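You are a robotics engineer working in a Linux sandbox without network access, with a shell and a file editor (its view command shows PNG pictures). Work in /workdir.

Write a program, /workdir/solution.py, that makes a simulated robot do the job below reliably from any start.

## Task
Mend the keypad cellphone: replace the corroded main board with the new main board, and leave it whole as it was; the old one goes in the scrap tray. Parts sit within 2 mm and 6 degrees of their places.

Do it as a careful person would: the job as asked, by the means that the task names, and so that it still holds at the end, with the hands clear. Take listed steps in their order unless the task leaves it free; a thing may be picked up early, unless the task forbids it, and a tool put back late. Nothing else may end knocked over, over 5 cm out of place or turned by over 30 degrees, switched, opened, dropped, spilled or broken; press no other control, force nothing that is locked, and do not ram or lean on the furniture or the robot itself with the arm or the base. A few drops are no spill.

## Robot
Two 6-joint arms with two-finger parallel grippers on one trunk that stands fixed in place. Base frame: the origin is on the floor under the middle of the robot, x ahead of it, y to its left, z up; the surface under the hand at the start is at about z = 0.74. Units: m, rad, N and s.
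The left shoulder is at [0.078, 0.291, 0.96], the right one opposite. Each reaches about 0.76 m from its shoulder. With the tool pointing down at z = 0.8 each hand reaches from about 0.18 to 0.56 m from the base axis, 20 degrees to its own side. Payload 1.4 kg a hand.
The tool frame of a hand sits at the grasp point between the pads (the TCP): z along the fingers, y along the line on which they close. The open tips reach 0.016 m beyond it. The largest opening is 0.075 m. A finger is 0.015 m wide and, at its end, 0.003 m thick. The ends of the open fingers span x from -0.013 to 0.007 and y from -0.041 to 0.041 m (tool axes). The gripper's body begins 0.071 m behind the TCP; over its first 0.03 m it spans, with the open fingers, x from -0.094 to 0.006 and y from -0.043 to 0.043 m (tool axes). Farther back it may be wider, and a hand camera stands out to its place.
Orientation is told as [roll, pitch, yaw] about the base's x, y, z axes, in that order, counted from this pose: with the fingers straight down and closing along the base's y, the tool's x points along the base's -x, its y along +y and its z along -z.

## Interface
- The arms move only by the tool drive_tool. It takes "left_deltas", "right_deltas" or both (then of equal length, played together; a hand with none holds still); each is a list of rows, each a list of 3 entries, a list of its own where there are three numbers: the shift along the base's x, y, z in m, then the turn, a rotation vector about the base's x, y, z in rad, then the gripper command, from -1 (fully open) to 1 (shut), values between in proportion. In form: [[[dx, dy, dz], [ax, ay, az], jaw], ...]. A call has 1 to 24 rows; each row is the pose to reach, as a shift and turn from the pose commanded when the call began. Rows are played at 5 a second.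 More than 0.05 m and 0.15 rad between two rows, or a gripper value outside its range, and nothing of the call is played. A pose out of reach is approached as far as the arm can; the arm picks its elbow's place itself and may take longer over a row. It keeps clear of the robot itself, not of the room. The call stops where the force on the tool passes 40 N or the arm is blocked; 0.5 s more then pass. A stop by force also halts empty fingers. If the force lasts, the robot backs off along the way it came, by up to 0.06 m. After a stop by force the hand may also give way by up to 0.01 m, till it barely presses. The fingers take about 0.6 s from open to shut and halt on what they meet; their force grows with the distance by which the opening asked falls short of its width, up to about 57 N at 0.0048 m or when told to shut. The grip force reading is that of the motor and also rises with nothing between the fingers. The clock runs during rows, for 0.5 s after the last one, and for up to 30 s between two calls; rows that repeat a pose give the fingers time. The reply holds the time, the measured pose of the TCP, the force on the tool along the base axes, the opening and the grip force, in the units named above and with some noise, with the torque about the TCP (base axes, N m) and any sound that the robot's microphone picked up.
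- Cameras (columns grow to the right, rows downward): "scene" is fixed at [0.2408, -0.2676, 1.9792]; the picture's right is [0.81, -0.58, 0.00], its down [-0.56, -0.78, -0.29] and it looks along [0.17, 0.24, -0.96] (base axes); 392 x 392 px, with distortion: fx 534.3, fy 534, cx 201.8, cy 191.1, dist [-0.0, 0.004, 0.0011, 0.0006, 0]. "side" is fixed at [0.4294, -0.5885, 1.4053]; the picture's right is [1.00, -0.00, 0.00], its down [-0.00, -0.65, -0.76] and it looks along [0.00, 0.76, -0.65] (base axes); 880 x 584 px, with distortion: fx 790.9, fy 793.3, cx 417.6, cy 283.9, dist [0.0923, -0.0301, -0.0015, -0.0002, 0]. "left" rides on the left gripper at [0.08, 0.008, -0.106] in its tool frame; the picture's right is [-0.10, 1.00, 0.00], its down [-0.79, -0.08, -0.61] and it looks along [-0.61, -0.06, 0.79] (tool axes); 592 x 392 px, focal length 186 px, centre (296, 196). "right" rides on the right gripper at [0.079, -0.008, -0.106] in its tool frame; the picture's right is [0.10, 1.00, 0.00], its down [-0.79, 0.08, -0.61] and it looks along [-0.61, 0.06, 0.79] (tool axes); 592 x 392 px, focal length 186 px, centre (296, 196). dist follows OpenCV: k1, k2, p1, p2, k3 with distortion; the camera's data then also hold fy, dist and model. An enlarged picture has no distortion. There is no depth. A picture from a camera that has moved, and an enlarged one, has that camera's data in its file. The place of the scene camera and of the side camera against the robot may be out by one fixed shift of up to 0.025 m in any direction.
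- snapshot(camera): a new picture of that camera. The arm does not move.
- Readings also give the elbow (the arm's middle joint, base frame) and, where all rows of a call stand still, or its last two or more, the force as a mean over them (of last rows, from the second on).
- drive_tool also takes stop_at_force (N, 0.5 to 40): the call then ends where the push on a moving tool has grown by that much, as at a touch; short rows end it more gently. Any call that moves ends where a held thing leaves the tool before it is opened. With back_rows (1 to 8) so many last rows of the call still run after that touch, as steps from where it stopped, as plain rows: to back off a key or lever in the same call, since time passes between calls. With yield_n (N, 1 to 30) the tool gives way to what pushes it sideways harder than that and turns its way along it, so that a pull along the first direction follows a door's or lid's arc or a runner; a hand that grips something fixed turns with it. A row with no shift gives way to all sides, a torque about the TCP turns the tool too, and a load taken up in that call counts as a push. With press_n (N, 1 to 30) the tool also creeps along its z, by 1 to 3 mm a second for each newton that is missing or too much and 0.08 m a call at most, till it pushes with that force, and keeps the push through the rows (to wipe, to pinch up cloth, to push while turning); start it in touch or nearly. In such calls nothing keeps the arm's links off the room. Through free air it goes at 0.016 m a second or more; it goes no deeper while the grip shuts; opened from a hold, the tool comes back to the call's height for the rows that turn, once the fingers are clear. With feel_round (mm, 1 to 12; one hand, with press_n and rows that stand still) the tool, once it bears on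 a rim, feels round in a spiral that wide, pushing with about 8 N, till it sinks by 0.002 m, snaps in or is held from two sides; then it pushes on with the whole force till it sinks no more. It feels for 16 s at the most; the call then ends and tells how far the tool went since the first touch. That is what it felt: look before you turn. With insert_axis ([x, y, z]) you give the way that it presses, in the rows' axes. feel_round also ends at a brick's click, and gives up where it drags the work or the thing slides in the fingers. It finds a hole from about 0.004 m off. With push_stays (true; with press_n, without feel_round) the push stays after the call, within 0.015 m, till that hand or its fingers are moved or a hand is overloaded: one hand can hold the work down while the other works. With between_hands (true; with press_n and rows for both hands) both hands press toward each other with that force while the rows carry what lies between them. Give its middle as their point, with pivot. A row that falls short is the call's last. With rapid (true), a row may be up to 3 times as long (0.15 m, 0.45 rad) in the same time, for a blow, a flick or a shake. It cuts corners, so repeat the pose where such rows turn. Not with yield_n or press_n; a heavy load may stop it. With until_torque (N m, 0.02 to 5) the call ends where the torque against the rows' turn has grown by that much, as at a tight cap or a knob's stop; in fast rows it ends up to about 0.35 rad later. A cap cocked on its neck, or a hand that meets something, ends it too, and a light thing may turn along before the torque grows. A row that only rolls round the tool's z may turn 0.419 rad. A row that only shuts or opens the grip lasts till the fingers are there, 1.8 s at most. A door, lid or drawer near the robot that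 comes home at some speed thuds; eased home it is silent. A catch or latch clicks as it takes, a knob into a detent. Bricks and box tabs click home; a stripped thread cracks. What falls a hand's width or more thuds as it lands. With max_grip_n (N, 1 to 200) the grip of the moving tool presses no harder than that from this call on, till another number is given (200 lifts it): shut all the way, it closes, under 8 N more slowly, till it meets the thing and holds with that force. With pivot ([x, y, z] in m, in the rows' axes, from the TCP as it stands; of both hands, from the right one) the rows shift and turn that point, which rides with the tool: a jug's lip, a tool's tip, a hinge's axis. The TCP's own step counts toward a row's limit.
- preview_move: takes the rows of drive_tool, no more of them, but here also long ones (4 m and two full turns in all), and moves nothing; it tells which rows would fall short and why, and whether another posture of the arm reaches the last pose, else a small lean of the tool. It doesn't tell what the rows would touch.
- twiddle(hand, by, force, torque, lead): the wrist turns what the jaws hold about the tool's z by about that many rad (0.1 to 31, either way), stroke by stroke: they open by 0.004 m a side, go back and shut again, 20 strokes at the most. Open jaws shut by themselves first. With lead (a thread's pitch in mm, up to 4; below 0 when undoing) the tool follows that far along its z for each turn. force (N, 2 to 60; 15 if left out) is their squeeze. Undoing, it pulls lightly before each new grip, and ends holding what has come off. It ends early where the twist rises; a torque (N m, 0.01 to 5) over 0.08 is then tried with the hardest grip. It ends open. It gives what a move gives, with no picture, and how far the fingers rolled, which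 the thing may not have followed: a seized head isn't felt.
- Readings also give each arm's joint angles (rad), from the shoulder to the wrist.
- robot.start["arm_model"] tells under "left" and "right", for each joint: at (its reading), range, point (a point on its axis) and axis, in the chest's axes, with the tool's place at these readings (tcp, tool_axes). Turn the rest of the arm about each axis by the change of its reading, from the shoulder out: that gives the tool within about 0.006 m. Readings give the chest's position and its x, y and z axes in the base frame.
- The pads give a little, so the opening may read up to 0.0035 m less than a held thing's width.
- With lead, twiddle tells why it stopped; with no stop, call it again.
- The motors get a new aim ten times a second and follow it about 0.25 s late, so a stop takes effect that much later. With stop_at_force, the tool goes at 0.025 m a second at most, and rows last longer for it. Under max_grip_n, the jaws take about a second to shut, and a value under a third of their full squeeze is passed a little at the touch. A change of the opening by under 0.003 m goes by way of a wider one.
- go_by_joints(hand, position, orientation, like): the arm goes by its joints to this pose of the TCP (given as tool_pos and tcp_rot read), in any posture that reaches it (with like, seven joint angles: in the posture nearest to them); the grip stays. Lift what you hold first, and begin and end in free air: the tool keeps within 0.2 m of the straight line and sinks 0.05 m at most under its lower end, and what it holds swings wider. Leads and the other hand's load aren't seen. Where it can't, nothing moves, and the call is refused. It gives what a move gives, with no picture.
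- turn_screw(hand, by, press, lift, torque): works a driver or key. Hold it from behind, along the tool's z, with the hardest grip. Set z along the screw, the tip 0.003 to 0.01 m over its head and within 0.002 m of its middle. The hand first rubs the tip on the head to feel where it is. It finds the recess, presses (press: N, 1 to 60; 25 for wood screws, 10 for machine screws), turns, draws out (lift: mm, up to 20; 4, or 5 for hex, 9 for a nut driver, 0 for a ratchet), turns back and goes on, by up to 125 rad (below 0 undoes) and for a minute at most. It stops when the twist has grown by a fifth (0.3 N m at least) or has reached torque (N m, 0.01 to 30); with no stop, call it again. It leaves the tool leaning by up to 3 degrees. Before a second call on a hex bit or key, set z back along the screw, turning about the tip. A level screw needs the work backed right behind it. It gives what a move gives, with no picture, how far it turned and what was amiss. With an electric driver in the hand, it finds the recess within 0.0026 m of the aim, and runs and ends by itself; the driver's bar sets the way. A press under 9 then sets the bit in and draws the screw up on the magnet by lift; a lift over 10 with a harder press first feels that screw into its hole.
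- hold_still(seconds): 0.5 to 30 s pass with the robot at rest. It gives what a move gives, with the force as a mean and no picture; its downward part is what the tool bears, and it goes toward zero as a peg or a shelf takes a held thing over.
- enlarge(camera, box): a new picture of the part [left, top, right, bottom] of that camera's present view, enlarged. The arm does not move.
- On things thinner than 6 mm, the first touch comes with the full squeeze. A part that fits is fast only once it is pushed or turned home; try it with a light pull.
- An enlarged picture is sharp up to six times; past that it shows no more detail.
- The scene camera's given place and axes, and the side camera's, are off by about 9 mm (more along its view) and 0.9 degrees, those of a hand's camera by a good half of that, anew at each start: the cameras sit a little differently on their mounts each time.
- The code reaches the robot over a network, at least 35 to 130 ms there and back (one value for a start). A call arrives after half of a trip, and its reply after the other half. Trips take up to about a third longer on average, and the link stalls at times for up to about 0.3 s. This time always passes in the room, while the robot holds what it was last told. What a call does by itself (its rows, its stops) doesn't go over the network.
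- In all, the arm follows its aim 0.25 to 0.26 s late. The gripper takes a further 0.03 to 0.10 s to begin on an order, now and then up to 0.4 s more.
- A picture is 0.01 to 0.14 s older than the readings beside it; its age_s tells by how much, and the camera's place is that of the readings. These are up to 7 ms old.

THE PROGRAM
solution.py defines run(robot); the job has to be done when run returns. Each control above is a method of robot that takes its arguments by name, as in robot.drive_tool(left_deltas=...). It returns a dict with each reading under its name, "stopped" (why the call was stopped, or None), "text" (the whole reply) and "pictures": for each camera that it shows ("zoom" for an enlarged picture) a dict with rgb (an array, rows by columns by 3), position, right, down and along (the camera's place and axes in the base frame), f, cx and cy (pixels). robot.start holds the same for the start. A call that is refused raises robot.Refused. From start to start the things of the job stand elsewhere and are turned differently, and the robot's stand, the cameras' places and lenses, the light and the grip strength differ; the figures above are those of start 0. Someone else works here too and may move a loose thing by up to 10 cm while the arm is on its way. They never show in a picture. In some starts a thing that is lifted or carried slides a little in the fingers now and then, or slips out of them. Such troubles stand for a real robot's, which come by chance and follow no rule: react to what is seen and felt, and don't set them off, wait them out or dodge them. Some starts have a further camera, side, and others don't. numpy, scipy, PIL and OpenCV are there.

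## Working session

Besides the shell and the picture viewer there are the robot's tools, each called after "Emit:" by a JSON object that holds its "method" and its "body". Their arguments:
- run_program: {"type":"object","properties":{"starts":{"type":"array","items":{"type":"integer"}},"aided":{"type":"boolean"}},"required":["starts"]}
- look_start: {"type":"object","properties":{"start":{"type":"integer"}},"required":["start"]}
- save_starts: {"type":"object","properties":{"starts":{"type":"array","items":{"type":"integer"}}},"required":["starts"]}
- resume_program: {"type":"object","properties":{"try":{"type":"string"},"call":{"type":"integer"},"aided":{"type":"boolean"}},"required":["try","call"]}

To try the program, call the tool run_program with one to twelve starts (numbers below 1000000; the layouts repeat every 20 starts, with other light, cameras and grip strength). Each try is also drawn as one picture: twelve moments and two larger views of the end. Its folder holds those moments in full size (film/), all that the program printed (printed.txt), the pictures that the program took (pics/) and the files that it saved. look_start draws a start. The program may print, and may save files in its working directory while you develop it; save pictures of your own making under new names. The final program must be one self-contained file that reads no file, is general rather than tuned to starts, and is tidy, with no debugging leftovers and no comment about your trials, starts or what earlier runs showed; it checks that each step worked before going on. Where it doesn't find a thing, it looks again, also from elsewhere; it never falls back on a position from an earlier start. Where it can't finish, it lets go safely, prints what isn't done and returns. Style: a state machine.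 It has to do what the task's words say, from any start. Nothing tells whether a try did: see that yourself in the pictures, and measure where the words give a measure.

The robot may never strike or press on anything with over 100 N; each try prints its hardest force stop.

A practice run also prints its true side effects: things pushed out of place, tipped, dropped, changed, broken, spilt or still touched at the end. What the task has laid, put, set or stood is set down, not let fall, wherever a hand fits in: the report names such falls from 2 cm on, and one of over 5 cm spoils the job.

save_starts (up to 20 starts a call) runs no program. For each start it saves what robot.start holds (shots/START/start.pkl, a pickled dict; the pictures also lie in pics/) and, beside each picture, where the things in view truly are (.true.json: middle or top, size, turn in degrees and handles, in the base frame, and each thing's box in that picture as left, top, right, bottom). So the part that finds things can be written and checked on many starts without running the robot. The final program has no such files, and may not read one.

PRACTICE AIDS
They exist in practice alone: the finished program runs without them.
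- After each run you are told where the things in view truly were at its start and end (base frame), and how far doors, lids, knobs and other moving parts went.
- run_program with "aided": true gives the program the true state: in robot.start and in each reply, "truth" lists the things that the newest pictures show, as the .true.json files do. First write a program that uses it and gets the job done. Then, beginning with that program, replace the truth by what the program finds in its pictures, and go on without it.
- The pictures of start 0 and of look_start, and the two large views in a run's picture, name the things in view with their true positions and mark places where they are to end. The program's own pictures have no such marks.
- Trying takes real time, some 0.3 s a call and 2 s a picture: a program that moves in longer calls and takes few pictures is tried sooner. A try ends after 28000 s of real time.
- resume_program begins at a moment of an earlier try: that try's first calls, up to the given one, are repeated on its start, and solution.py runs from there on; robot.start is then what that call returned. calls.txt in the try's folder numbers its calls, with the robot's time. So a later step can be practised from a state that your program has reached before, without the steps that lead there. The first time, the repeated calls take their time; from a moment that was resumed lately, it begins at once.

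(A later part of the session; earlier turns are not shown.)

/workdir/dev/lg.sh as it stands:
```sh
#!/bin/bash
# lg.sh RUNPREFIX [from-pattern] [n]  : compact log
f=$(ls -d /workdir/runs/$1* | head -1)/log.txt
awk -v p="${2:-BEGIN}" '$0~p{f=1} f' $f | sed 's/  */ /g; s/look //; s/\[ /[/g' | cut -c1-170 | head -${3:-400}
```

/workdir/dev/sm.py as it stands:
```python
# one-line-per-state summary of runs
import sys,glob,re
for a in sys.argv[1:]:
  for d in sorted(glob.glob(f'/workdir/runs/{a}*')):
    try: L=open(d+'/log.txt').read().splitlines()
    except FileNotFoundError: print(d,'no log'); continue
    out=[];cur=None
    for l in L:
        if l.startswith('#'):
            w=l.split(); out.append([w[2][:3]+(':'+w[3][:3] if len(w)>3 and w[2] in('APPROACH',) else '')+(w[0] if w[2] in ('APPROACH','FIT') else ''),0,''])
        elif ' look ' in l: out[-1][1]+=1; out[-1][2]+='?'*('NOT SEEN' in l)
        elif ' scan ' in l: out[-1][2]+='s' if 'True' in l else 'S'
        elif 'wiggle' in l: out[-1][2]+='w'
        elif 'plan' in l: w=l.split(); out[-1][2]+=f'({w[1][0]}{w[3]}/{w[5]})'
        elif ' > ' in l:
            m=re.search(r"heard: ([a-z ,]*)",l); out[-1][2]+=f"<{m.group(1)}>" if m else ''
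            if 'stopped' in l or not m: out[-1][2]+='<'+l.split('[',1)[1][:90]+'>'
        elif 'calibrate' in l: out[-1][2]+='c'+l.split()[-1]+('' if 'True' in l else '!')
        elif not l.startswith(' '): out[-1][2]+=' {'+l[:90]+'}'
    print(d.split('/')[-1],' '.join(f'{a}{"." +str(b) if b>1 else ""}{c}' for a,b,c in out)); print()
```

```bash
cd /workdir/dev; python3 sm.py 018 | cut -c1-1900
```

```text
018_start21 BEGss APP:cov#10(l90/0)c0.81/92 REA.2 GRI CAR.2<pop> SET REL APP:fra#43(l90/0) APP:spk#48(l90/0) REA.5 GRI {grip: the fingers closed to 0 mm on the loudspeaker} REC APP:fra#79(l90/0) APP:spk#82(l90/0) REA.6 GRI? CAR.2? SET REL APP:fra#138(l90/0) REA.3 GRI CAR.2<pop> SET REL APP:old#173(r90/30)c0.92/105 REA.2 GRI CAR.2s SET REL INSss APP:new#221(r90/21) REA.2 GRI CAR.3 FIT#247.6w PRE REL APP:new#263(l90/0) REA.2 GRI CAR.2 FIT#280.6 PRE REL APP:new#296(l90/0) APP:fra#300(l90/0) REA.2 GRI CAR.3 FIT#328.8 PRE<snap> REL APP:fra#347(l90/0) APP:spk#350(l90/0)?SSs APP:spk#363(l90/0)?s APP:spk#369(l90/0) REA.2 GRI? CAR.2?? {carry: the loudspeaker isn't seen in the fingers} REC APP:spk#412(l90/0)s REA.3 GRI? CAR.2?? {carry: the loudspeaker isn't seen in the fingers} REC APP:spk#462(l90/0)s REA.2 GRI? CAR.2?? {carry: the loudspeaker isn't seen in the fingers} REC APP:spk#508(l90/0)s REA.4 GRI? CAR.2?? {carry: the loudspeaker isn't seen in the fingers} REC APP:spk#562(l90/0)s REA.4 GRI? CAR.4??? {carry: the loudspeaker isn't seen in the fingers} REC APP:spk#619(l90/0) REA.2 GRI? CAR.2?? {carry: the loudspeaker isn't seen in the fingers} REC APP:spk#662(l90/0) REA.2 GRI? CAR.2?? {carry: the loudspeaker isn't seen in the fingers} REC APP:spk#707(l90/0)s REA.2 GRI? CAR.2?? {carry: the loudspeaker isn't seen in the fingers} REC APP:spk#756(l90/0)s REA.2 GRI? CAR.2?? {carry: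 the loudspeaker isn't seen in the fingers} REC APP:spk#803(l90/0)s REA.2 GRI? CAR.2?? {carry: the loudspeaker isn't seen in the fingers} REC APP:spk#849(l90/0) REA.2 GRI? CAR.3?? {carry: the loudspeaker isn't seen in the fingers} REC APP:spk#897(l90/0)s REA.3 GRI? CAR.2?? {carry: the loudspeaker isn't seen in the fingers} REC APP:spk#952(l90/0)s REA.2 GRI? CAR.2?? {carry: the loudspeaker isn't seen in the fingers} REC APP:spk#998(l90/0)s REA.2 GRI? CAR.2?? {carry: the loudspeaker isn't seen in the fing

018_start22 BEGss APP:cov#10(l90/0)c0.88/100 REA.2 GRI CAR.2<pop> SET REL APP:fra#45(l90/0) REA.3 GRI CAR<pop><'stopped in row 7 (left hand): the held thing left the tool; the commanded pose is now the> {carry: the inner frame slipped out of the fingers} REC APP:old#73(r90/48)c0.86/98s REA.3? GRI CAR.2?? {carry: the corroded main board isn't seen in the fingers} REC APP:old#110(r90/51)s REA.2? GRI CAR.2?? {carry: the corroded main board isn't seen in the fingers} REC APP:old#138(r90/51)?s APP:old#142(l90/0)s APP:old#147(r90/51)s REA.2? GRI CAR.2?? {carry: the corroded main board isn't seen in the fingers} REC APP:old#179(r90/51)?s REA.2?? GRI? CAR.3??? {carry: the corroded main board isn't seen in the fingers} REC APP:old#208(r90/51)?s REA.2?? GRI? CAR.2??s SET REL INSss APP:new#251(l0/27) REA.3 GRI CAR.3 FIT#286.12ww PRE REL APP:new#314(l90/0) REA.2 GRI CAR.2 FIT#332.4 PRE REL APP:new#344(l90/0) REA.2 GRI CAR.2 FIT#360.19wwwww PRE REL APP:new#402(l90/0) REA.2 GRI CAR.2 FIT#418.9w PRE REL APP:new#439(l90/0) REA.2 GRI CAR.2 FIT#457.14wwwww PRE REL APP:new#489(l90/0) APP:fra#492(l90/0)?s APP:fra#499(l90/0)s APP:spk#507(l90/0)?SSSSSSSSSS {approach: the loudspeaker isn't found} REC APP:spk#538(l90/0)?SSSSSSSSSS {approach: the loudspeaker isn't found} REC APP:spk#567(l90/0)?SSSSSSSSSS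 {approach: the loudspeaker isn't found} REC APP:spk#596(l90/0)?SSSSSSSSSS {approach: the loudspeaker isn't found} REC APP:spk#625(l90/0)?SSSSSSSSSS {approach: the loudspeaker isn't found} REC APP:spk#654(l90/0)?SSSSSSSSSS {approach: the loudspeaker isn't found} REC APP:spk#683(l90/0)?Ss APP:spk#695(l90/3)?SSSSSSSSSS {approach: the loudspeaker isn't found} REC APP:spk#720(l90/3)?SSSSSSSSSS {approach: the loudspeaker isn't found} REC APP:spk#746(l90/3)?s APP:spk#752(l90/0)<'left hand out of reach, approached as far as the arm can: row 6 (row 6: joint 6 at its en><'left hand out of reach, approa

018_start24 BEGss APP:cov#10(l90/0)c0.70/76!c0.76/82 REA.2 GRI CAR.2<pop> SET REL APP:fra#45(l90/0) REA.2 GRI CAR.2<pop> SET REL APP:old#74(r90/21)c0.90/102 REA.2 GRI CAR.2s SET REL INSss APP:new#123(l90/0) REA.3 GRI CAR.3 FIT#152.7 PRE REL APP:new#169(l90/0) APP:fra#171(l90/0) REA.2 GRI CAR.3 FIT#197.9 PRE<snap> REL APP:fra#218(l90/0) APP:cov#221(l90/0) REA.2 GRI CAR.3 FIT#248.11 PRE<snap> REL APP:cov#274(l90/0) FINssss {The phone has its new main board and is closed; the corroded board is in the scrap tray.}
```

```bash
cd /workdir/dev; ./lg.sh 018_start24 "APPROACH new" 70
```

```text
#123 t=146 APPROACH new fit
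 plan left yaw 90 pitch 0 room [0.24, 0.49]
 #127 new b0.70/143 p0.88/228 [136.2 -2. 8.6 -0. -0.2 -0.2] tool [3.1 16.7 35.5] lag -1 Fz 1.7 
#127 t=155 REACH new fit
 #133 new b0.63/104 p0.84/205 [136.4 -1.4 9.1 -0.3 0.1 -0. ] tool [1.8 15.9 13.6] lag -2 Fz 1.0 
 #136 new b0.68/111 p0.83/199 [136.4 -1.3 9.1 -0.3 -0.2 -0. ] tool [-0.3 17.3 12.5] lag -1 Fz 0.7 
 #139 new b0.62/97 p0.78/179 [136.5 -2.3 9.2 -0.1 -0.2 -0.2] tool [-0.6 17.4 1.8] lag -1 Fz -1.0 
#139 t=167 GRIP new fit
 #143 new b0.68/92 p0.83/151 [136.7 -2.2 9.2 -0. 1.3 -0.1] tool [-0. 17.9 1.3] lag -2 Fz -0.2 
#143 t=171 CARRY new fit
 #147 new b0.71/137 p0.91/166 [135.9 -2.7 39.5 -0.1 1.1 -0.1] tool [-0.1 17.9 1.3] lag 5 Fz -1.0 
 #150 new b0.90/169 p0.88/160 [68. 5.3 40.9 -0.5 0.4 0.2] tool [-0. 17.9 1.3] lag 4 Fz -1.4 
 #150 below []
 #152 new b0.90/167 p0.93/169 [-2.3 -0.4 17.6 -0.1 -0.7 0. ] tool [-0. 17.9 1.2] lag 3 Fz -1.5 
#152 t=181 FIT new fit
 #154 new b0.87/162 p0.88/161 [-0.5 0.7 17.6 -0.1 -0.8 0.1] tool [0. 17.9 1.2] lag -3 Fz -0.8 
 #156 new b0.89/158 p0.91/165 [0.2 1.5 13.7 0.1 0. 0.1] tool [-0. 17.9 1.2] lag -3 Fz -1.8 
 #158 new b0.89/150 p0.90/164 [1.9 2.1 12.1 0.3 -0.2 0.1] tool [-0. 17.9 1.2] lag -4 Fz 2.3 
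 #160 new b0.88/157 p0.92/167 [-0.7 0.2 10.7 0. -0.1 0.1] tool [0. 17.9 1.2] lag -2 Fz -0.4 
 #162 new b0.88/165 p0.88/161 [-0.8 -0.6 8.5 -0.1 0. -0.1] tool [0. 17.9 1.2] lag -4 Fz 0.8 
 #164 new b0.88/164 p0.92/168 [-0.7 -0.7 5.4 -0.2 0.4 -0.1] tool [0. 17.9 1.3] lag -4 Fz 0.4 
 #166 new b0.87/157 p0.93/170 [0.7 0.1 1.6 0.2 -0.2 -0.1] tool [-0.1 17.9 1.3] lag -4 Fz -0.9 
#166 t=192 PRESS new fit
#167 t=197 RELEASE new fit
#169 t=199 APPROACH new fit
 plan left yaw 90 pitch 0 room [0.49]
 #171 new b0.85/183 p0.91/224 [-0.2 -0.2 0. -0.2 0.2 -0. ] tool [1.9 19.1 37.5] lag -2 Fz 0.3 
#171 t=200 APPROACH frame fit
 plan left yaw 90 pitch 0 room [0.65, 0.5]
 #175 frame b0.82/240 p0.84/265 [-110. 2. 6.9 0.3 -0.2 -0.3] tool [1.1 16.5 38.1] lag -3 Fz 1.4 
 #176 muster True ['0.98/128', '0.86/64'] [array([0. , 0.1, -0. , -0.1, 0.3, 0.1]), array([0.1, -0.8, 0.9, -1. , -0.2, 1. ])]
#176 t=204 REACH frame fit
 #180 frame b0.91/197 p0.83/262 [-109.8 2. 6.4 0.3 -0. -0.2] tool [-0.8 17.4 17.1] lag -4 Fz 1.2 
 #183 frame b0.81/143 p0.86/269 [-110. 2.1 6.9 0.3 -0.1 -0.3] tool [-0.2 17.6 2.6] lag -3 Fz 3.8 
#183 t=210 GRIP frame fit
 #187 frame b0.81/157 p0.82/253 [-111.6 1.5 7.2 0.1 0.8 0.8] tool [0.1 16.7 3.3] lag -2 Fz 0.7 
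#187 t=213 CARRY frame fit
 #191 frame b0.87/239 p0.78/240 [-111.6 0.3 41.3 -0.2 0.1 0.8] tool [0.1 16.9 3.1] lag -0 Fz -1.7 
 #194 frame b0.79/195 p0.82/253 [-66.7 2.7 42.5 0.5 -0.7 -0.1] tool [0.1 16.9 3. ] lag -2 Fz -0.5 
 #195 below ['0.93/215']
 #197 frame b0.92/189 p0.81/250 [0.2 0.3 17.5 -0. -0.2 0. ] tool [0.1 16.9 3. ] lag -3 Fz -0.6 
#197 t=223 FIT frame fit
 #199 frame b0.92/183 p0.84/260 [0.2 -0.1 13.6 -0.3 0.3 0.1] tool [0.1 16.9 3. ] lag 1 Fz -0.3 
 #201 frame b0.92/175 p0.85/262 [0.6 -0.2 9.5 -0. -0. 0.2] tool [0.1 16.9 3. ] lag 1 Fz 1.5 
 #203 frame b0.92/176 p0.85/261 [0.6 -0.3 9.5 -0. 0.1 0.3] tool [0.1 16.9 2.9] lag 1 Fz -1.2 
 #205 frame b0.92/175 p0.84/260 [-0.2 -0.6 9.2 0. 0.2 0. ] tool [0.1 16.9 3. ] lag 1 Fz -1.8 
 #207 frame b0.91/179 p0.86/265 [0.9 -0.3 8.3 0. -0.4 -0.4] tool [0.1 16.9 3. ] lag -1 Fz 0.6 
 #209 frame b0.91/177 p0.84/260 [0.6 -0.5 7.6 0. -0.2 -0.4] tool [0.1 16.9 3. ] lag -0 Fz -0.8 
 #211 frame b0.91/192 p0.89/273 [-0.6 -1.2 4.1 -0.2 -0. -0.2] tool [0.1 17. 2.9] lag -0 Fz 1.0 
 #213 frame b0.89/187 p0.91/281 [-0.7 0.1 3.6 0.1 0.1 0.3] tool [0.1 17. 3. ] lag -0 Fz 0.4 
 #215 frame b0.92/189 p0.89/275 [-0.1 0.4 1.3 0.3 -0. 0.3] tool [0. 16.9 3. ] lag -1 Fz 1.3 
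#215 t=239 PRESS frame fit
 #216 > left ['heard: snap'] F [-1.4, 0.4, 0.8]
#216 t=244 RELEASE frame fit
#218 t=246 APPROACH frame fit
 plan left yaw 90 pitch 0 room [0.5]
 #220 frame b0.83/232 p0.89/288 [0.1 -0.1 0.4 -0.3 0.6 0.3] tool [0.6 16.3 35.1] lag 3 Fz -1.8 
 #221 muster True ['0.98/127', '0.86/64'] [array([0.1, 0.2, -0.6, 0.2, -0.5, 0. ]), array([0.1, -1.1, 1.4, 0.6, -1.2, -0.6])]
#221 t=247 APPROACH cover fit
 plan left yaw 90 pitch 0 room [0.45, 0.51]
 #225 cover b0.65/130 p0.92/204 [-188.5 6.3 -0.8 -0. 0.1 0. ] tool [-1.2 2.1 37.8] lag 1 Fz 1.3 
#225 t=251 REACH cover fit
 #230 cover b0.65/101 p0.99/220 [-189.2 6.3 -0.5 -0. -0.2 -0. ] tool [-0.1 -0.3 22.9] lag 1 Fz -0.3 
 #233 cover b0.71/84 p0.98/218 [-188.1 6. 0.6 -0.3 -0.2 -0.1] tool [1.2 0.6 5.8] lag 0 Fz 1.7 
#233 t=259 GRIP cover fit
 #237 cover b0.69/98 p0.95/185 [-188.6 5.1 0.9 -0.5 0. -0. ] tool [0.2 -0.7 6.1] lag 1 Fz -0.8 
#237 t=263 CARRY cover fit
 #240 cover b0.65/150 p0.96/186 [-187.3 5.2 43.4 0.1 0.4 0.3] tool [0.1 -0.7 6.1] lag 4 Fz -2.9 
 #243 cover b0.86/182 p0.96/186 [-68.5 -0.7 47. 0.5 -0.8 -0.3] tool [0.1 -0.5 6. ] lag 2 Fz 0.9 
 #246 below ['0.95/138', '0.96/107', '0.00/0']
```

```bash
cd /workdir/dev; ./lg.sh 018_start21 "APPROACH frame" 36; ./lg.sh 018_start21 "#347 t" 24; K=1.1 C=3 python3 rp.py 018_start21 48:spk 51:spk 128:spk 350:bare 369:spk 395:spk
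```

```text
#43 t=46 APPROACH frame clear
 plan left yaw 90 pitch 0 room [0.31, 0.51]
 #47 frame b0.75/205 p0.87/275 [-1. 0.3 -0. 0.4 -0.1 0. ] tool [-0. 16.8 34.9] lag -1 Fz -0.3 
 #48 muster False ['0.98/127', '0.84/62'] [array([-0. , -0.1, 0. , -0.4, -0.1, -0. ]), array([-0.1, -1.4, 1.9, 0.1, -0.6, -1.1])]
#48 t=50 APPROACH spk clear
 plan left yaw 90 pitch 0 room [0.28, 0.54]
 #51 spk b0.83/231 p0.84/62 [0.3 -2. 2.3 -3.6 -2.1 -1.3] tool [2.2 -5.4 35.4] lag 0 Fz -0.1 
#51 t=53 REACH spk clear
 #55 spk b0.85/200 p0.94/62 [0. 0. 0. 0. 0. 0.] tool [-1.5 0.1 20.4] lag -1 Fz 0.7 
 #59 spk b0.95/187 p0.80/53 [0. 0. 0. 0. 0. 0.] tool [-1.4 2.7 13.4] lag 5 Fz -1.2 
 #63 spk b0.92/193 p0.67/50 [0. 0. 0. 0. 0. 0.] tool [0.9 -1.3 16.8] lag 4 Fz 1.0 
 #69 spk b0.95/184 p0.76/57 [0. 0. 0. 0. 0. 0.] tool [0.4 -0.6 3.3] lag 3 Fz -0.6 
 #74 spk b0.87/186 p0.81/60 [0. 0. 0. 0. 0. 0.] tool [-0.1 0.4 5.4] lag 5 Fz -0.8 
#74 t=68 GRIP spk clear
grip: the fingers closed to 0 mm on the loudspeaker
#76 t=71 RECOVER spk clear
#79 t=74 APPROACH frame clear
 plan left yaw 90 pitch 0 room [0.31, 0.51]
 #81 frame b0.89/203 p0.86/250 [-1.1 0.3 -0. 0.4 -0. 0. ] tool [-1.3 18.9 35. ] lag 5 Fz -0.9 
 #82 muster False ['0.98/126', '0.80/59'] [array([0.1, 0. , -0.1, -0.5, -0.1, -0.1]), array([-0.1, -1.7, 2.3, -0.2, -0.3, -0.5])]
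#82 t=75 APPROACH spk clear
 plan left yaw 90 pitch 0 room [0.28, 0.54]
 #86 spk b0.90/226 p0.81/60 [0.2 -2.3 2.9 -4.4 -2.1 -1.1] tool [2. -3.6 37.7] lag -0 Fz -0.6 
#86 t=78 REACH spk clear
 #91 spk b0.84/199 p0.93/70 [0. 0. 0. 0. 0. 0.] tool [-0.3 -1. 17.7] lag -3 Fz 0.7 
 #96 spk b0.95/185 p0.77/57 [0. 0. 0. 0. 0. 0.] tool [1. 1.7 14.8] lag 4 Fz -0.2 
 #102 spk b0.86/184 p0.77/57 [0.1 -1. 1. -3. -1.9 -1.3] tool [-0.3 0.4 1.6] lag -1 Fz -2.6 
 #105 spk b0.88/191 p0.77/51 [0. 0. 0. 0. 0. 0.] tool [0.8 -1.5 4. ] lag -0 Fz -2.1 
 #111 spk b0.98/179 p0.82/61 [0. 0. 0. 0. 0. 0.] tool [-0.9 2. 2.8] lag 5 Fz -0.4 
 #115 spk b0.93/184 p0.77/57 [0. 0. 0. 0. 0. 0.] tool [0.3 -0. 4.3] lag 3 Fz 0.4 
#115 t=96 GRIP spk clear
 #119 spk b0.91/182 p0.91/43 [0. 0. 0. 0. 0. 0.] tool [0.2 0.1 6.4] lag 3 Fz 0.3 NOT SEEN
#119 t=99 CARRY spk clear
 #123 spk b0.86/198 p0.91/43 [0.2 -0.7 15.1 -0.6 0.4 0.2] tool [0.2 0.1 6.4] lag 7 Fz -0.8 NOT SEEN
 #127 spk b0.73/83 p0.98/46 [-84.1 -114.1 47.6 -2.3 -1.3 -0.5] tool [0.1 0.9 5.2] lag 2 Fz 0.4 
#127 t=106 SET_DOWN spk clear
#347 t=347 APPROACH frame fit
 plan left yaw 90 pitch 0 room [0.31]
 #349 frame b0.83/248 p0.88/206 [-0.3 -0.1 0. 0.3 -0.3 0.2] tool [1. 15.8 35.7] lag 5 Fz -1.4 
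 #350 muster True ['0.98/127', '0.98/46'] [array([-0. , -0. , -0.2, -0.3, 0.2, 0.1]), array([1. , -30.3, 27.8, -2.7, -0.2, -0.3])]
#350 t=348 APPROACH spk fit
 plan left yaw 90 pitch 0 room [0.54, 0.28]
 #354 spk b0.84/113 p0.00/0 [-82. -109.4 0.9 -0. -0.4 0.1] tool [2. -1.2 39.7] lag -1 Fz 1.1 NOT SEEN
 #355 scan left spk False 0.53/21 [-82. -109.4 0.9 -0. -0.4 0.1]
 #360 scan left spk False 0.90/18 [-82. -109.4 0.9 -0. -0.4 0.1]
 #363 scan scene spk True 0.94/61 [-118.8 -71.8 21.5 -2.7 -5.7 -1.9]
#363 t=362 APPROACH spk fit
 plan left yaw 90 pitch 0 room [0.6, 0.28]
 #367 spk b0.76/172 p0.61/45 [-118.8 -71.8 21.5 -2.7 -5.7 -1.9] tool [2.9 0.7 37.2] lag -0 Fz 1.0 NOT SEEN
 #369 scan left spk True 0.77/57 [-125.3 -67. -1.4 -1.1 0.4 -0.7]
#369 t=368 APPROACH spk fit
 plan left yaw 90 pitch 0 room [0.58, 0.27]
 #372 spk b0.72/158 p0.79/59 [-124.8 -66.9 -1.4 -1.4 0.8 -0.4] tool [-0.6 -1.1 38.1] lag -1 Fz 1.6 
#372 t=372 REACH spk fit
 #376 spk b0.69/140 p0.77/58 [-124.9 -67.1 -1.2 -1.5 1.4 0. ] tool [-0.7 0.5 13.6] lag -1 Fz 0.4 
 #379 spk b0.62/108 p0.73/55 [-124.5 -67. -1.2 -1.4 0.7 -0.3] tool [1.4 0.6 4.5] lag -1 Fz 1.0 
#379 t=380 GRIP spk fit
 #383 spk b0.59/102 p0.91/41 [-124.5 -67. -1.2 -1.4 0.7 -0.3] tool [0.1 -0.5 4.2] lag 1 Fz 0.3 NOT SEEN
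#383 t=384 CARRY spk fit
 #386 spk b0.71/158 p0.98/44 [-126.1 -65.6 41.4 -0.8 0.2 0.2] tool [0.1 -0.5 4.2] lag 3 Fz -1.9 NOT SEENTraceback (most recent call last):
  File "/workdir/dev/rp.py", line 26, in <module>
    save([R.im(int(a.split(':')[0]),a.split(':')[1].replace(',',' '),float(os.environ.get('K',1.35)),'w' in a.split(':')[2:],'r' in a.split(':')[2:]) for a in sys.argv[2:]],int(os.environ.get('C',2)))
          ~~~~^^^^^^^^^^^^^^^^^^^^^^^^^^^^^^^^^^^^^^^^^^^^^^^^^^^^^^^^^^^^^^^^^^^^^^^^^^^^^^^^^^^^^^^^^^^^^^^^^^^^^^^^^^^^^^^^^^^^^^^^^^^^^^^^^^^^^^^
  File "/workdir/dev/rp.py", line 17, in im
    r=s.get(n,m); p=sorted(s.pics(r),key=lambda p:p.f*(1 if wide else -1))[0]
  File "/workdir/dev/rp.py", line 10, in get
    def get(s,n,m): return [r for r in s.rec if r['n']==n and r['model']==m][-1]
                           ~~~~~~~~~~~~~~~~~~~~~~~~~~~~~~~~~~~~~~~~~~~~~~~~~^^^^
IndexError: list index out of range
```

```bash
cd /workdir/dev; K=1.1 C=3 python3 rp.py 018_start21 48:spk 115:spk 127:spk 349:frame 369:spk 386:spk; ./lg.sh 018_start22 "APPROACH frame" 14;  ./lg.sh 018_start22 "#492 t" 14
```

```text
#45 t=50 APPROACH frame clear
 plan left yaw 90 pitch 0 room [0.21, 0.43]
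 #49 frame b0.74/202 p0.86/272 [-1.1 -0.5 -0. 0.3 0.1 0. ] tool [-2.3 15.4 35.7] lag 2 Fz -0.7 
 #50 muster True ['0.98/126', '0.89/66'] [array([-0. , 0. , 0. , -0.2, -0.2, 0. ]), array([-0.1, -0.1, 0.1, -0.5, 0.1, 0.6])]
#50 t=54 REACH frame clear
 #55 frame b0.74/191 p0.93/278 [-1.1 -0.5 0. 0.2 0.2 0. ] tool [-0.5 14.5 15.2] lag 2 Fz -0.2 
 #60 frame b0.78/179 p0.92/272 [-1.1 -0.5 0.1 0.1 0.2 0.1] tool [-0.4 13.1 0.6] lag 6 Fz -0.3 
 #63 frame b0.78/172 p0.91/273 [-1. -0.5 0. 0.2 0.1 0. ] tool [0.3 17. 3.7] lag 4 Fz -0.4 
#63 t=68 GRIP frame clear
 #66 frame b0.81/163 p0.90/278 [-1. -0.6 0.2 0.1 0.2 -0.1] tool [0. 17.4 5.7] lag 4 Fz -0.4 
#66 t=72 CARRY frame clear
 #67 > left ['heard: pop'] F [0.3, 0.2, -1.2]
 #69 frame b0.81/156 p0.84/259 [-1.1 -0.3 15.9 0.1 0.2 -0. ] tool [0. 17.5 5.7] lag 9 Fz -1.0 
 #70 > left ['stopped in row 7 (left hand): the held thing left the tool; the commanded pose is now the measured one'] F [-6.0, -0.5, 0.7]
#492 t=664 APPROACH frame fit
 plan left yaw 90 pitch 0 room [0.43, 0.21]
 #497 frame b0.83/223 p0.20/45 [-109.3 -0.8 0. 0. 0. 0.1] tool [0.9 14.9 34.6] lag -5 Fz 0.6 NOT SEEN
 #499 scan left frame True 0.94/146 [-74.2 10.8 2.9 0. 10.7 0.1]
#499 t=668 APPROACH frame fit
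 plan left yaw 90 pitch 0 room [0.27, 0.21]
 #504 frame b0.75/197 p0.72/189 [-74.8 10.8 3.5 -0.4 10.9 -0.1] tool [-7.8 18.8 35.6] lag -7 Fz -0.3 
 #506 scan left frame True 0.73/194 [-74.8 10.9 3.5 -0.4 11. -0.1]
 #507 muster False ['1.00/112', '0.48/32'] [array([0.3, 0.3, -0.7, 0.6, -0.3, 0.2]), array([-1.2, -3. , -0.5, -0.5, -2.3, 2.3])]
#507 t=674 APPROACH spk clear
 plan left yaw 90 pitch 0 room [0.2, 0.52]
 #513 spk b0.87/191 p0.44/29 [-74.2 55.9 5.8 -0.4 11. -0.1] tool [-4.7 -3. 36.7] lag -7 Fz 1.1 NOT SEEN
 #515 scan left spk False 0.52/34 [-74.2 55.9 5.8 -0.4 11. -0.1]
 #521 scan left spk False 0.65/42 [-74.2 55.9 5.8 -0.4 11. -0.1]
```

View /workdir/pics/m.png

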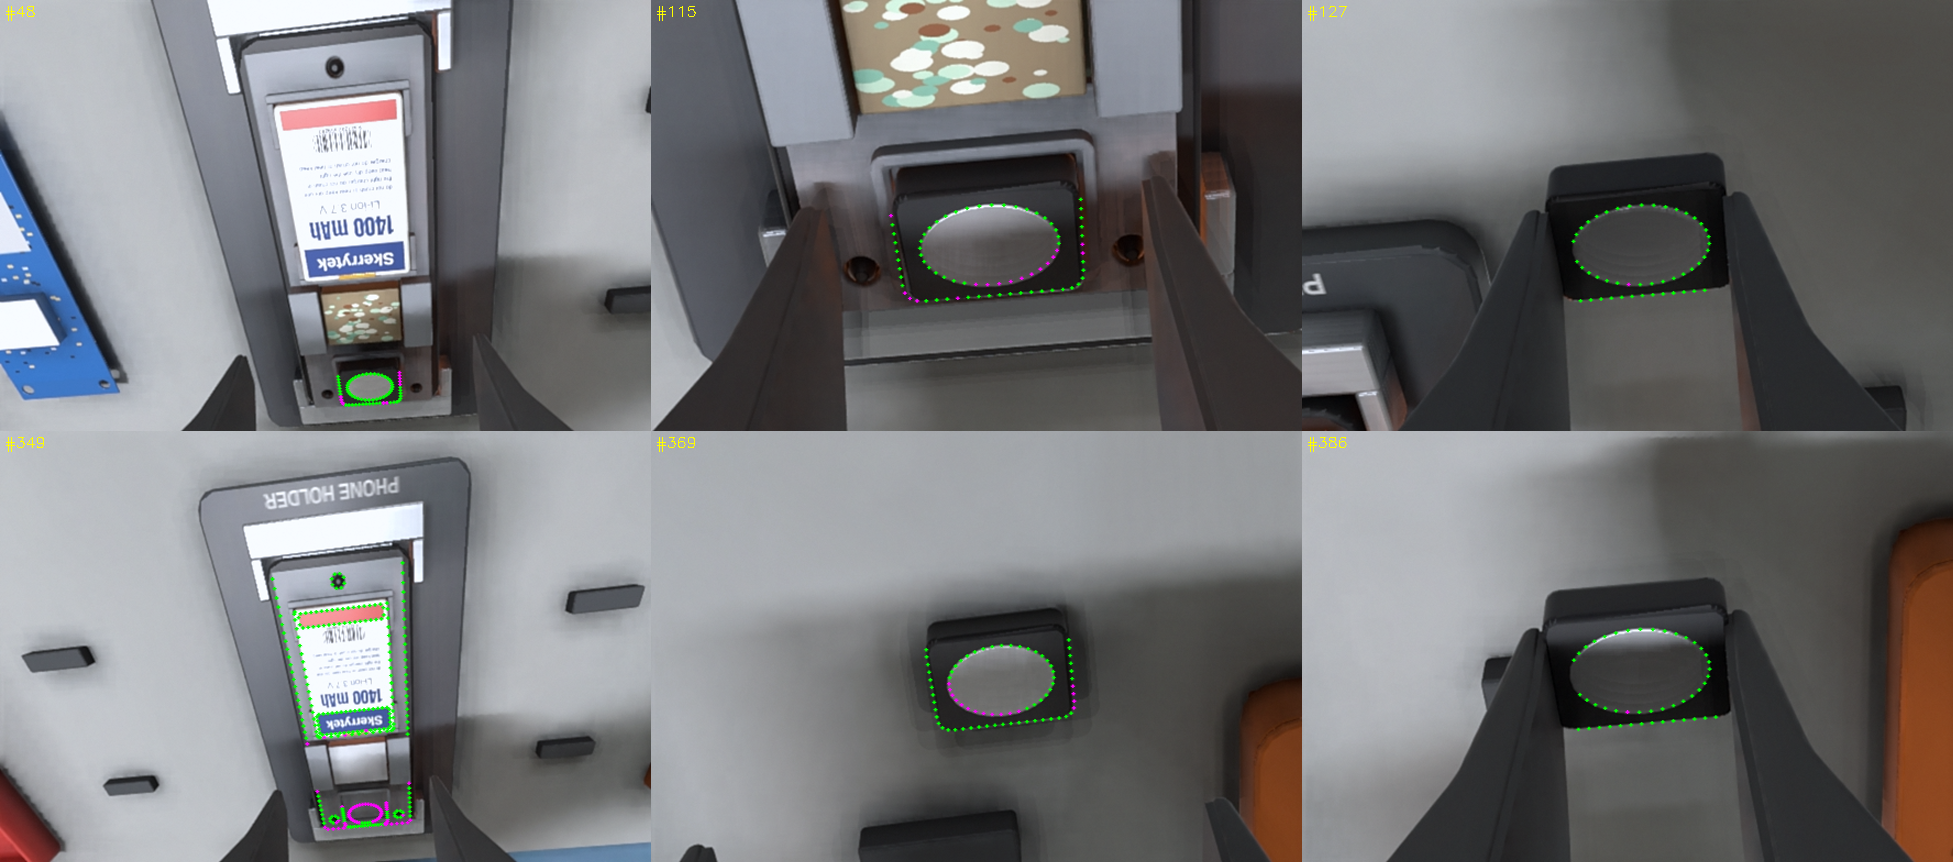

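```bash
cd /workdir/dev; K=1.1 C=3 python3 rp.py 018_start22 506:frame 513:spk 521:spk 100:old 105:old:w 107:old:w; ./lg.sh 018_start22 "#73 t" 16;  ./lg.sh 018_start22 "#286 t" 62
```

```text
#73 t=82 APPROACH old scrap
 plan right yaw 90 pitch 48 room [0.24, 0.07]
 calibrate right True [80.3 -12.3 -110.8] 0.86/98
 bench [493.2 171.5 745. 0. 0. -45.9] offset [-20.2 8.6 -5.2] lean [0.6 -3.5 2.4] 0.67/221
 #81 old b0.61/158 p0.74/115 [0.1 0.5 0.1 0. -0.1 0. ] tool [0.3 13.8 33.6] lag 5 Fz 0.8 
 #83 scan right old True 0.72/113 [0.2 0. 22.3 -0.2 -0.1 0.1]
#83 t=104 REACH old scrap
 #87 old b0.63/135 p0.66/101 [0. 1.1 0.1 0.2 -0.3 -0. ] tool [-3.4 17.5 18.1] lag -3 Fz 0.9 
 #89 old b0.65/137 p0.65/94 [0.2 1. 0. 0.1 -0.1 -0.1] tool [-0.2 17. 14.7] lag -1 Fz 0.7 
 #91 old b0.69/142 p0.58/65 [0.2 1. 0. 0.1 -0.1 -0.1] tool [0.2 18.4 6.8] lag -2 Fz 0.3 NOT SEEN
#91 t=116 GRIP old scrap
 #94 old b0.67/149 p0.76/68 [0.8 1.9 -0.2 -0. -0.2 -0.2] tool [-0.4 18.5 6.7] lag -3 Fz 0.4 
#94 t=120 CARRY old scrap
 #97 old b0.60/121 p0.37/34 [0.5 -0.2 13.9 -0.4 -0.1 -0.3] tool [-0.4 18.5 6.7] lag 6 Fz -1.4 NOT SEEN
 #98 old b0.52/109 p0.38/38 [0.5 -0.2 13.9 -0.4 -0.1 -0.3] tool [-0.4 18.5 6.7] lag 6 Fz -1.4 NOT SEEN
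carry: the corroded main board isn't seen in the fingers
#286 t=396 FIT new fit
 #288 new b0.66/108 p0.81/151 [2.4 0.7 15.5 0.1 -0.3 -0. ] tool [1.3 18. 5.3] lag -1 Fz 0.1 
 #290 new b0.67/109 p0.82/152 [-1.1 1.1 16.5 -0.4 -0.7 -0.2] tool [1.3 18. 5.3] lag -1 Fz 1.1 
 #292 new b0.65/106 p0.81/150 [-1.7 2.1 15.9 -0.1 -0.5 -0. ] tool [1.4 18. 5.3] lag -6 Fz 0.9 
 #294 new b0.63/105 p0.82/153 [0.7 1.3 17.5 -0.2 -0.6 -0.1] tool [1.3 18. 5.3] lag -5 Fz -0.4 
 #296 new b0.64/105 p0.81/151 [-0.7 0.8 14.6 -0.2 0.2 0.1] tool [1.4 18. 5.3] lag -5 Fz 0.0 
 #298 new b0.68/108 p0.82/152 [0.2 1.3 13.2 -0.1 0. 0.1] tool [1.4 18. 5.3] lag -7 Fz -1.1 
 wiggle 2.1
 #300 new b0.68/106 p0.82/153 [-0.7 -1.2 9.6 0.3 0.6 -0. ] tool [1.5 18. 5.2] lag -3 Fz 0.6 
 #302 new b0.68/107 p0.83/155 [1. -1. 8.5 0.4 0. -0.1] tool [1.5 17.9 5.3] lag -5 Fz -0.3 
 #304 new b0.63/114 p0.83/155 [-0.3 -1. 5.8 0.1 0.4 0.2] tool [1.7 17.9 5.1] lag -5 Fz 0.6 
 #306 new b0.60/110 p0.82/152 [-0.8 -0.8 4.4 0. 0.4 0.3] tool [1.7 17.9 5. ] lag -6 Fz 1.2 
 #308 new b0.59/108 p0.83/155 [1.1 -0.1 3.7 0. -0.3 -0.1] tool [1.7 17.9 4.9] lag -7 Fz 0.3 
 wiggle 2.6
 #310 new b0.58/105 p0.83/154 [0.9 0.1 1. -0. -0.5 -0.2] tool [1.7 17.9 4.8] lag -4 Fz 0.3 
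#310 t=433 PRESS new fit
#311 t=439 RELEASE new fit
#314 t=442 APPROACH new fit
 plan left yaw 90 pitch 0 room [0.21, 0.21]
 #317 new b0.85/206 p0.89/211 [0.2 0.1 -0.2 -0.2 0.2 -0.1] tool [3.5 17.6 38.6] lag -6 Fz 0.8 
#317 t=446 REACH new fit
 #321 new b0.79/174 p0.88/209 [0.2 0.1 -0.1 -0.1 0.4 -0.1] tool [-0.7 18.6 12.5] lag -7 Fz 0.3 
 #323 new b0.85/172 p0.88/204 [0.1 0.1 -0.1 -0.2 0.4 -0.1] tool [-1.9 19.2 2.3] lag -7 Fz -0.4 
#323 t=453 GRIP new fit
 #326 new b0.84/165 p0.92/169 [0.5 -0. 0. -0.3 2.3 -0.2] tool [-0.2 20.1 2.1] lag -9 Fz 1.2 
#326 t=456 CARRY new fit
 #330 new b0.86/172 p0.91/167 [1.8 -0.9 19.5 -0.2 0.1 -0.6] tool [-0.1 20.1 2.1] lag -3 Fz -1.3 
 #332 new b0.81/150 p0.91/167 [0. 0.1 13.7 -0.2 0.3 0. ] tool [-0.1 20.1 2.1] lag -1 Fz -2.3 
#332 t=462 FIT new fit
 #334 new b0.82/155 p0.92/168 [0.2 0.2 11.9 -0.1 0.4 0.1] tool [-0.1 20.1 2.1] lag -2 Fz -0.2 
 #336 new b0.84/167 p0.92/169 [-0.7 -1. 5.5 -0.3 0.1 -0. ] tool [-0.2 20.1 2.1] lag 1 Fz -0.7 
 #338 new b0.82/157 p0.93/170 [0.6 -0.2 4. 0.1 -0.2 -0. ] tool [-0.2 20.1 2.1] lag -1 Fz -0.4 
 #340 new b0.82/161 p0.92/169 [0.1 -0. 1.9 0.1 -0.1 0. ] tool [-0.2 20.1 2.1] lag -2 Fz 0.2 
#340 t=469 PRESS new fit
#341 t=474 RELEASE new fit
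#344 t=477 APPROACH new fit
 plan left yaw 90 pitch 0 room [0.2, 0.2]
 #347 new b0.86/202 p0.90/225 [-0. -0.1 -0.2 -0.2 0.4 0. ] tool [-1.3 20.3 37.5] lag -5 Fz 0.8 
#347 t=478 REACH new fit
 #350 new b0.80/173 p0.88/211 [-0. -0. -0.1 -0.1 0.3 0. ] tool [-0.6 18.1 16. ] lag -5 Fz -0.2 
 #352 new b0.86/166 p0.87/203 [0. -0. -0.2 -0.1 0.3 0. ] tool [1.3 18.8 1.9] lag -4 Fz 2.2 
#352 t=484 GRIP new fit
 #355 new b0.85/162 p0.92/167 [0.7 -0.3 -0.1 -0.2 1.8 -0. ] tool [-0.2 19. 1.9] lag -6 Fz 1.6 
#355 t=487 CARRY new fit
 #359 new b0.83/168 p0.90/164 [1.5 -3.5 14.8 -0.6 0.2 -0.3] tool [-0.1 19.1 1.8] lag 3 Fz -0.3 
 #360 new b0.83/161 p0.90/164 [1.5 -3.4 15. -0.6 0.2 -0.3] tool [-0.1 19.1 1.8] lag 3 Fz -0.3 
#360 t=491 FIT new fit
 #362 new b0.83/163 p0.91/165 [1.2 -2.3 14.7 -0.2 -0.3 -0.2] tool [-0.1 19. 1.8] lag -3 Fz -0.3 
 #364 new b0.82/156 p0.91/165 [0.4 -0.5 14.6 -0.1 -0.2 0.1] tool [-0.1 19. 1.9] lag -3 Fz 0.0 
 #366 new b0.82/156 p0.91/165 [1.6 0.7 14. 0.2 -0.4 0.1] tool [-0.1 19. 1.9] lag -6 Fz 0.5 
 #368 new b0.82/148 p0.91/167 [0.8 1.1 12.5 0.3 -0.2 0.1] tool [-0.1 19. 1.9] lag -7 Fz -0.5 
 wiggle 2.1
 #370 new b0.83/154 p0.92/169 [-1.1 0.6 11.1 0.1 0.2 -0.1] tool [-0.2 19. 1.9] lag -5 Fz 1.0 
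 #372 new b0.80/147 p0.92/167 [0.1 1.4 11. 0.2 -0. -0. ] tool [-0.2 19. 1.9] lag -8 Fz 1.1 
 wiggle 2.6
 #374 new b0.84/169 p0.92/169 [-3.2 -0.9 5.6 -0.1 0.3 0.1] tool [-0.2 19. 1.9] lag -3 Fz -0.8 
 #376 new b0.80/145 p0.91/167 [2.6 2.9 11.9 0.5 -0.4 0.1] tool [-0.1 19. 1.9] lag -9 Fz -0.9 
 #378 new b0.82/159 p0.92/169 [-0.4 0.9 12.2 0.1 0.2 0.1] tool [-0.2 19. 1.9] lag -3 Fz 0.1 
 #380 new b0.80/150 p0.91/166 [1.1 1.1 11.8 0.1 -0. -0. ] tool [-0.2 19. 1.9] lag -7 Fz -0.3 
 wiggle 3.1
 #382 new b0.82/168 p0.92/168 [-1.4 -0.7 8.7 -0.2 0.3 -0.2] tool [-0.2 19. 2. ] lag -3 Fz -1.1 
 #384 new b0.84/153 p0.91/167 [1.1 0.9 11.6 0.1 -0.1 -0.2] tool [-0.2 19. 1.9] lag -6 Fz 0.9 Traceback (most recent call last):
  File "/workdir/dev/rp.py", line 26, in <module>
    save([R.im(int(a.split(':')[0]),a.split(':')[1].replace(',',' '),float(os.environ.get('K',1.35)),'w' in a.split(':')[2:],'r' in a.split(':')[2:]) for a in sys.argv[2:]],int(os.environ.get('C',2)))
          ~~~~^^^^^^^^^^^^^^^^^^^^^^^^^^^^^^^^^^^^^^^^^^^^^^^^^^^^^^^^^^^^^^^^^^^^^^^^^^^^^^^^^^^^^^^^^^^^^^^^^^^^^^^^^^^^^^^^^^^^^^^^^^^^^^^^^^^^^^^
  File "/workdir/dev/rp.py", line 17, in im
    r=s.get(n,m); p=sorted(s.pics(r),key=lambda p:p.f*(1 if wide else -1))[0]
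  File "/workdir/dev/rp.py", line 10, in get
    def get(s,n,m): return [r for r in s.rec if r['n']==n and r['model']==m][-1]
                           ~~~~~~~~~~~~~~~~~~~~~~~~~~~~~~~~~~~~~~~~~~~~~~~~~^^^^
IndexError: list index out of range
```

```bash
cd /workdir/dev; K=1.1 C=3 python3 rp.py 018_start22 506:frame 513:spk 521:spk 91:old,bench 97:old,bench 304:new,bench
```

```text
(no output)
```

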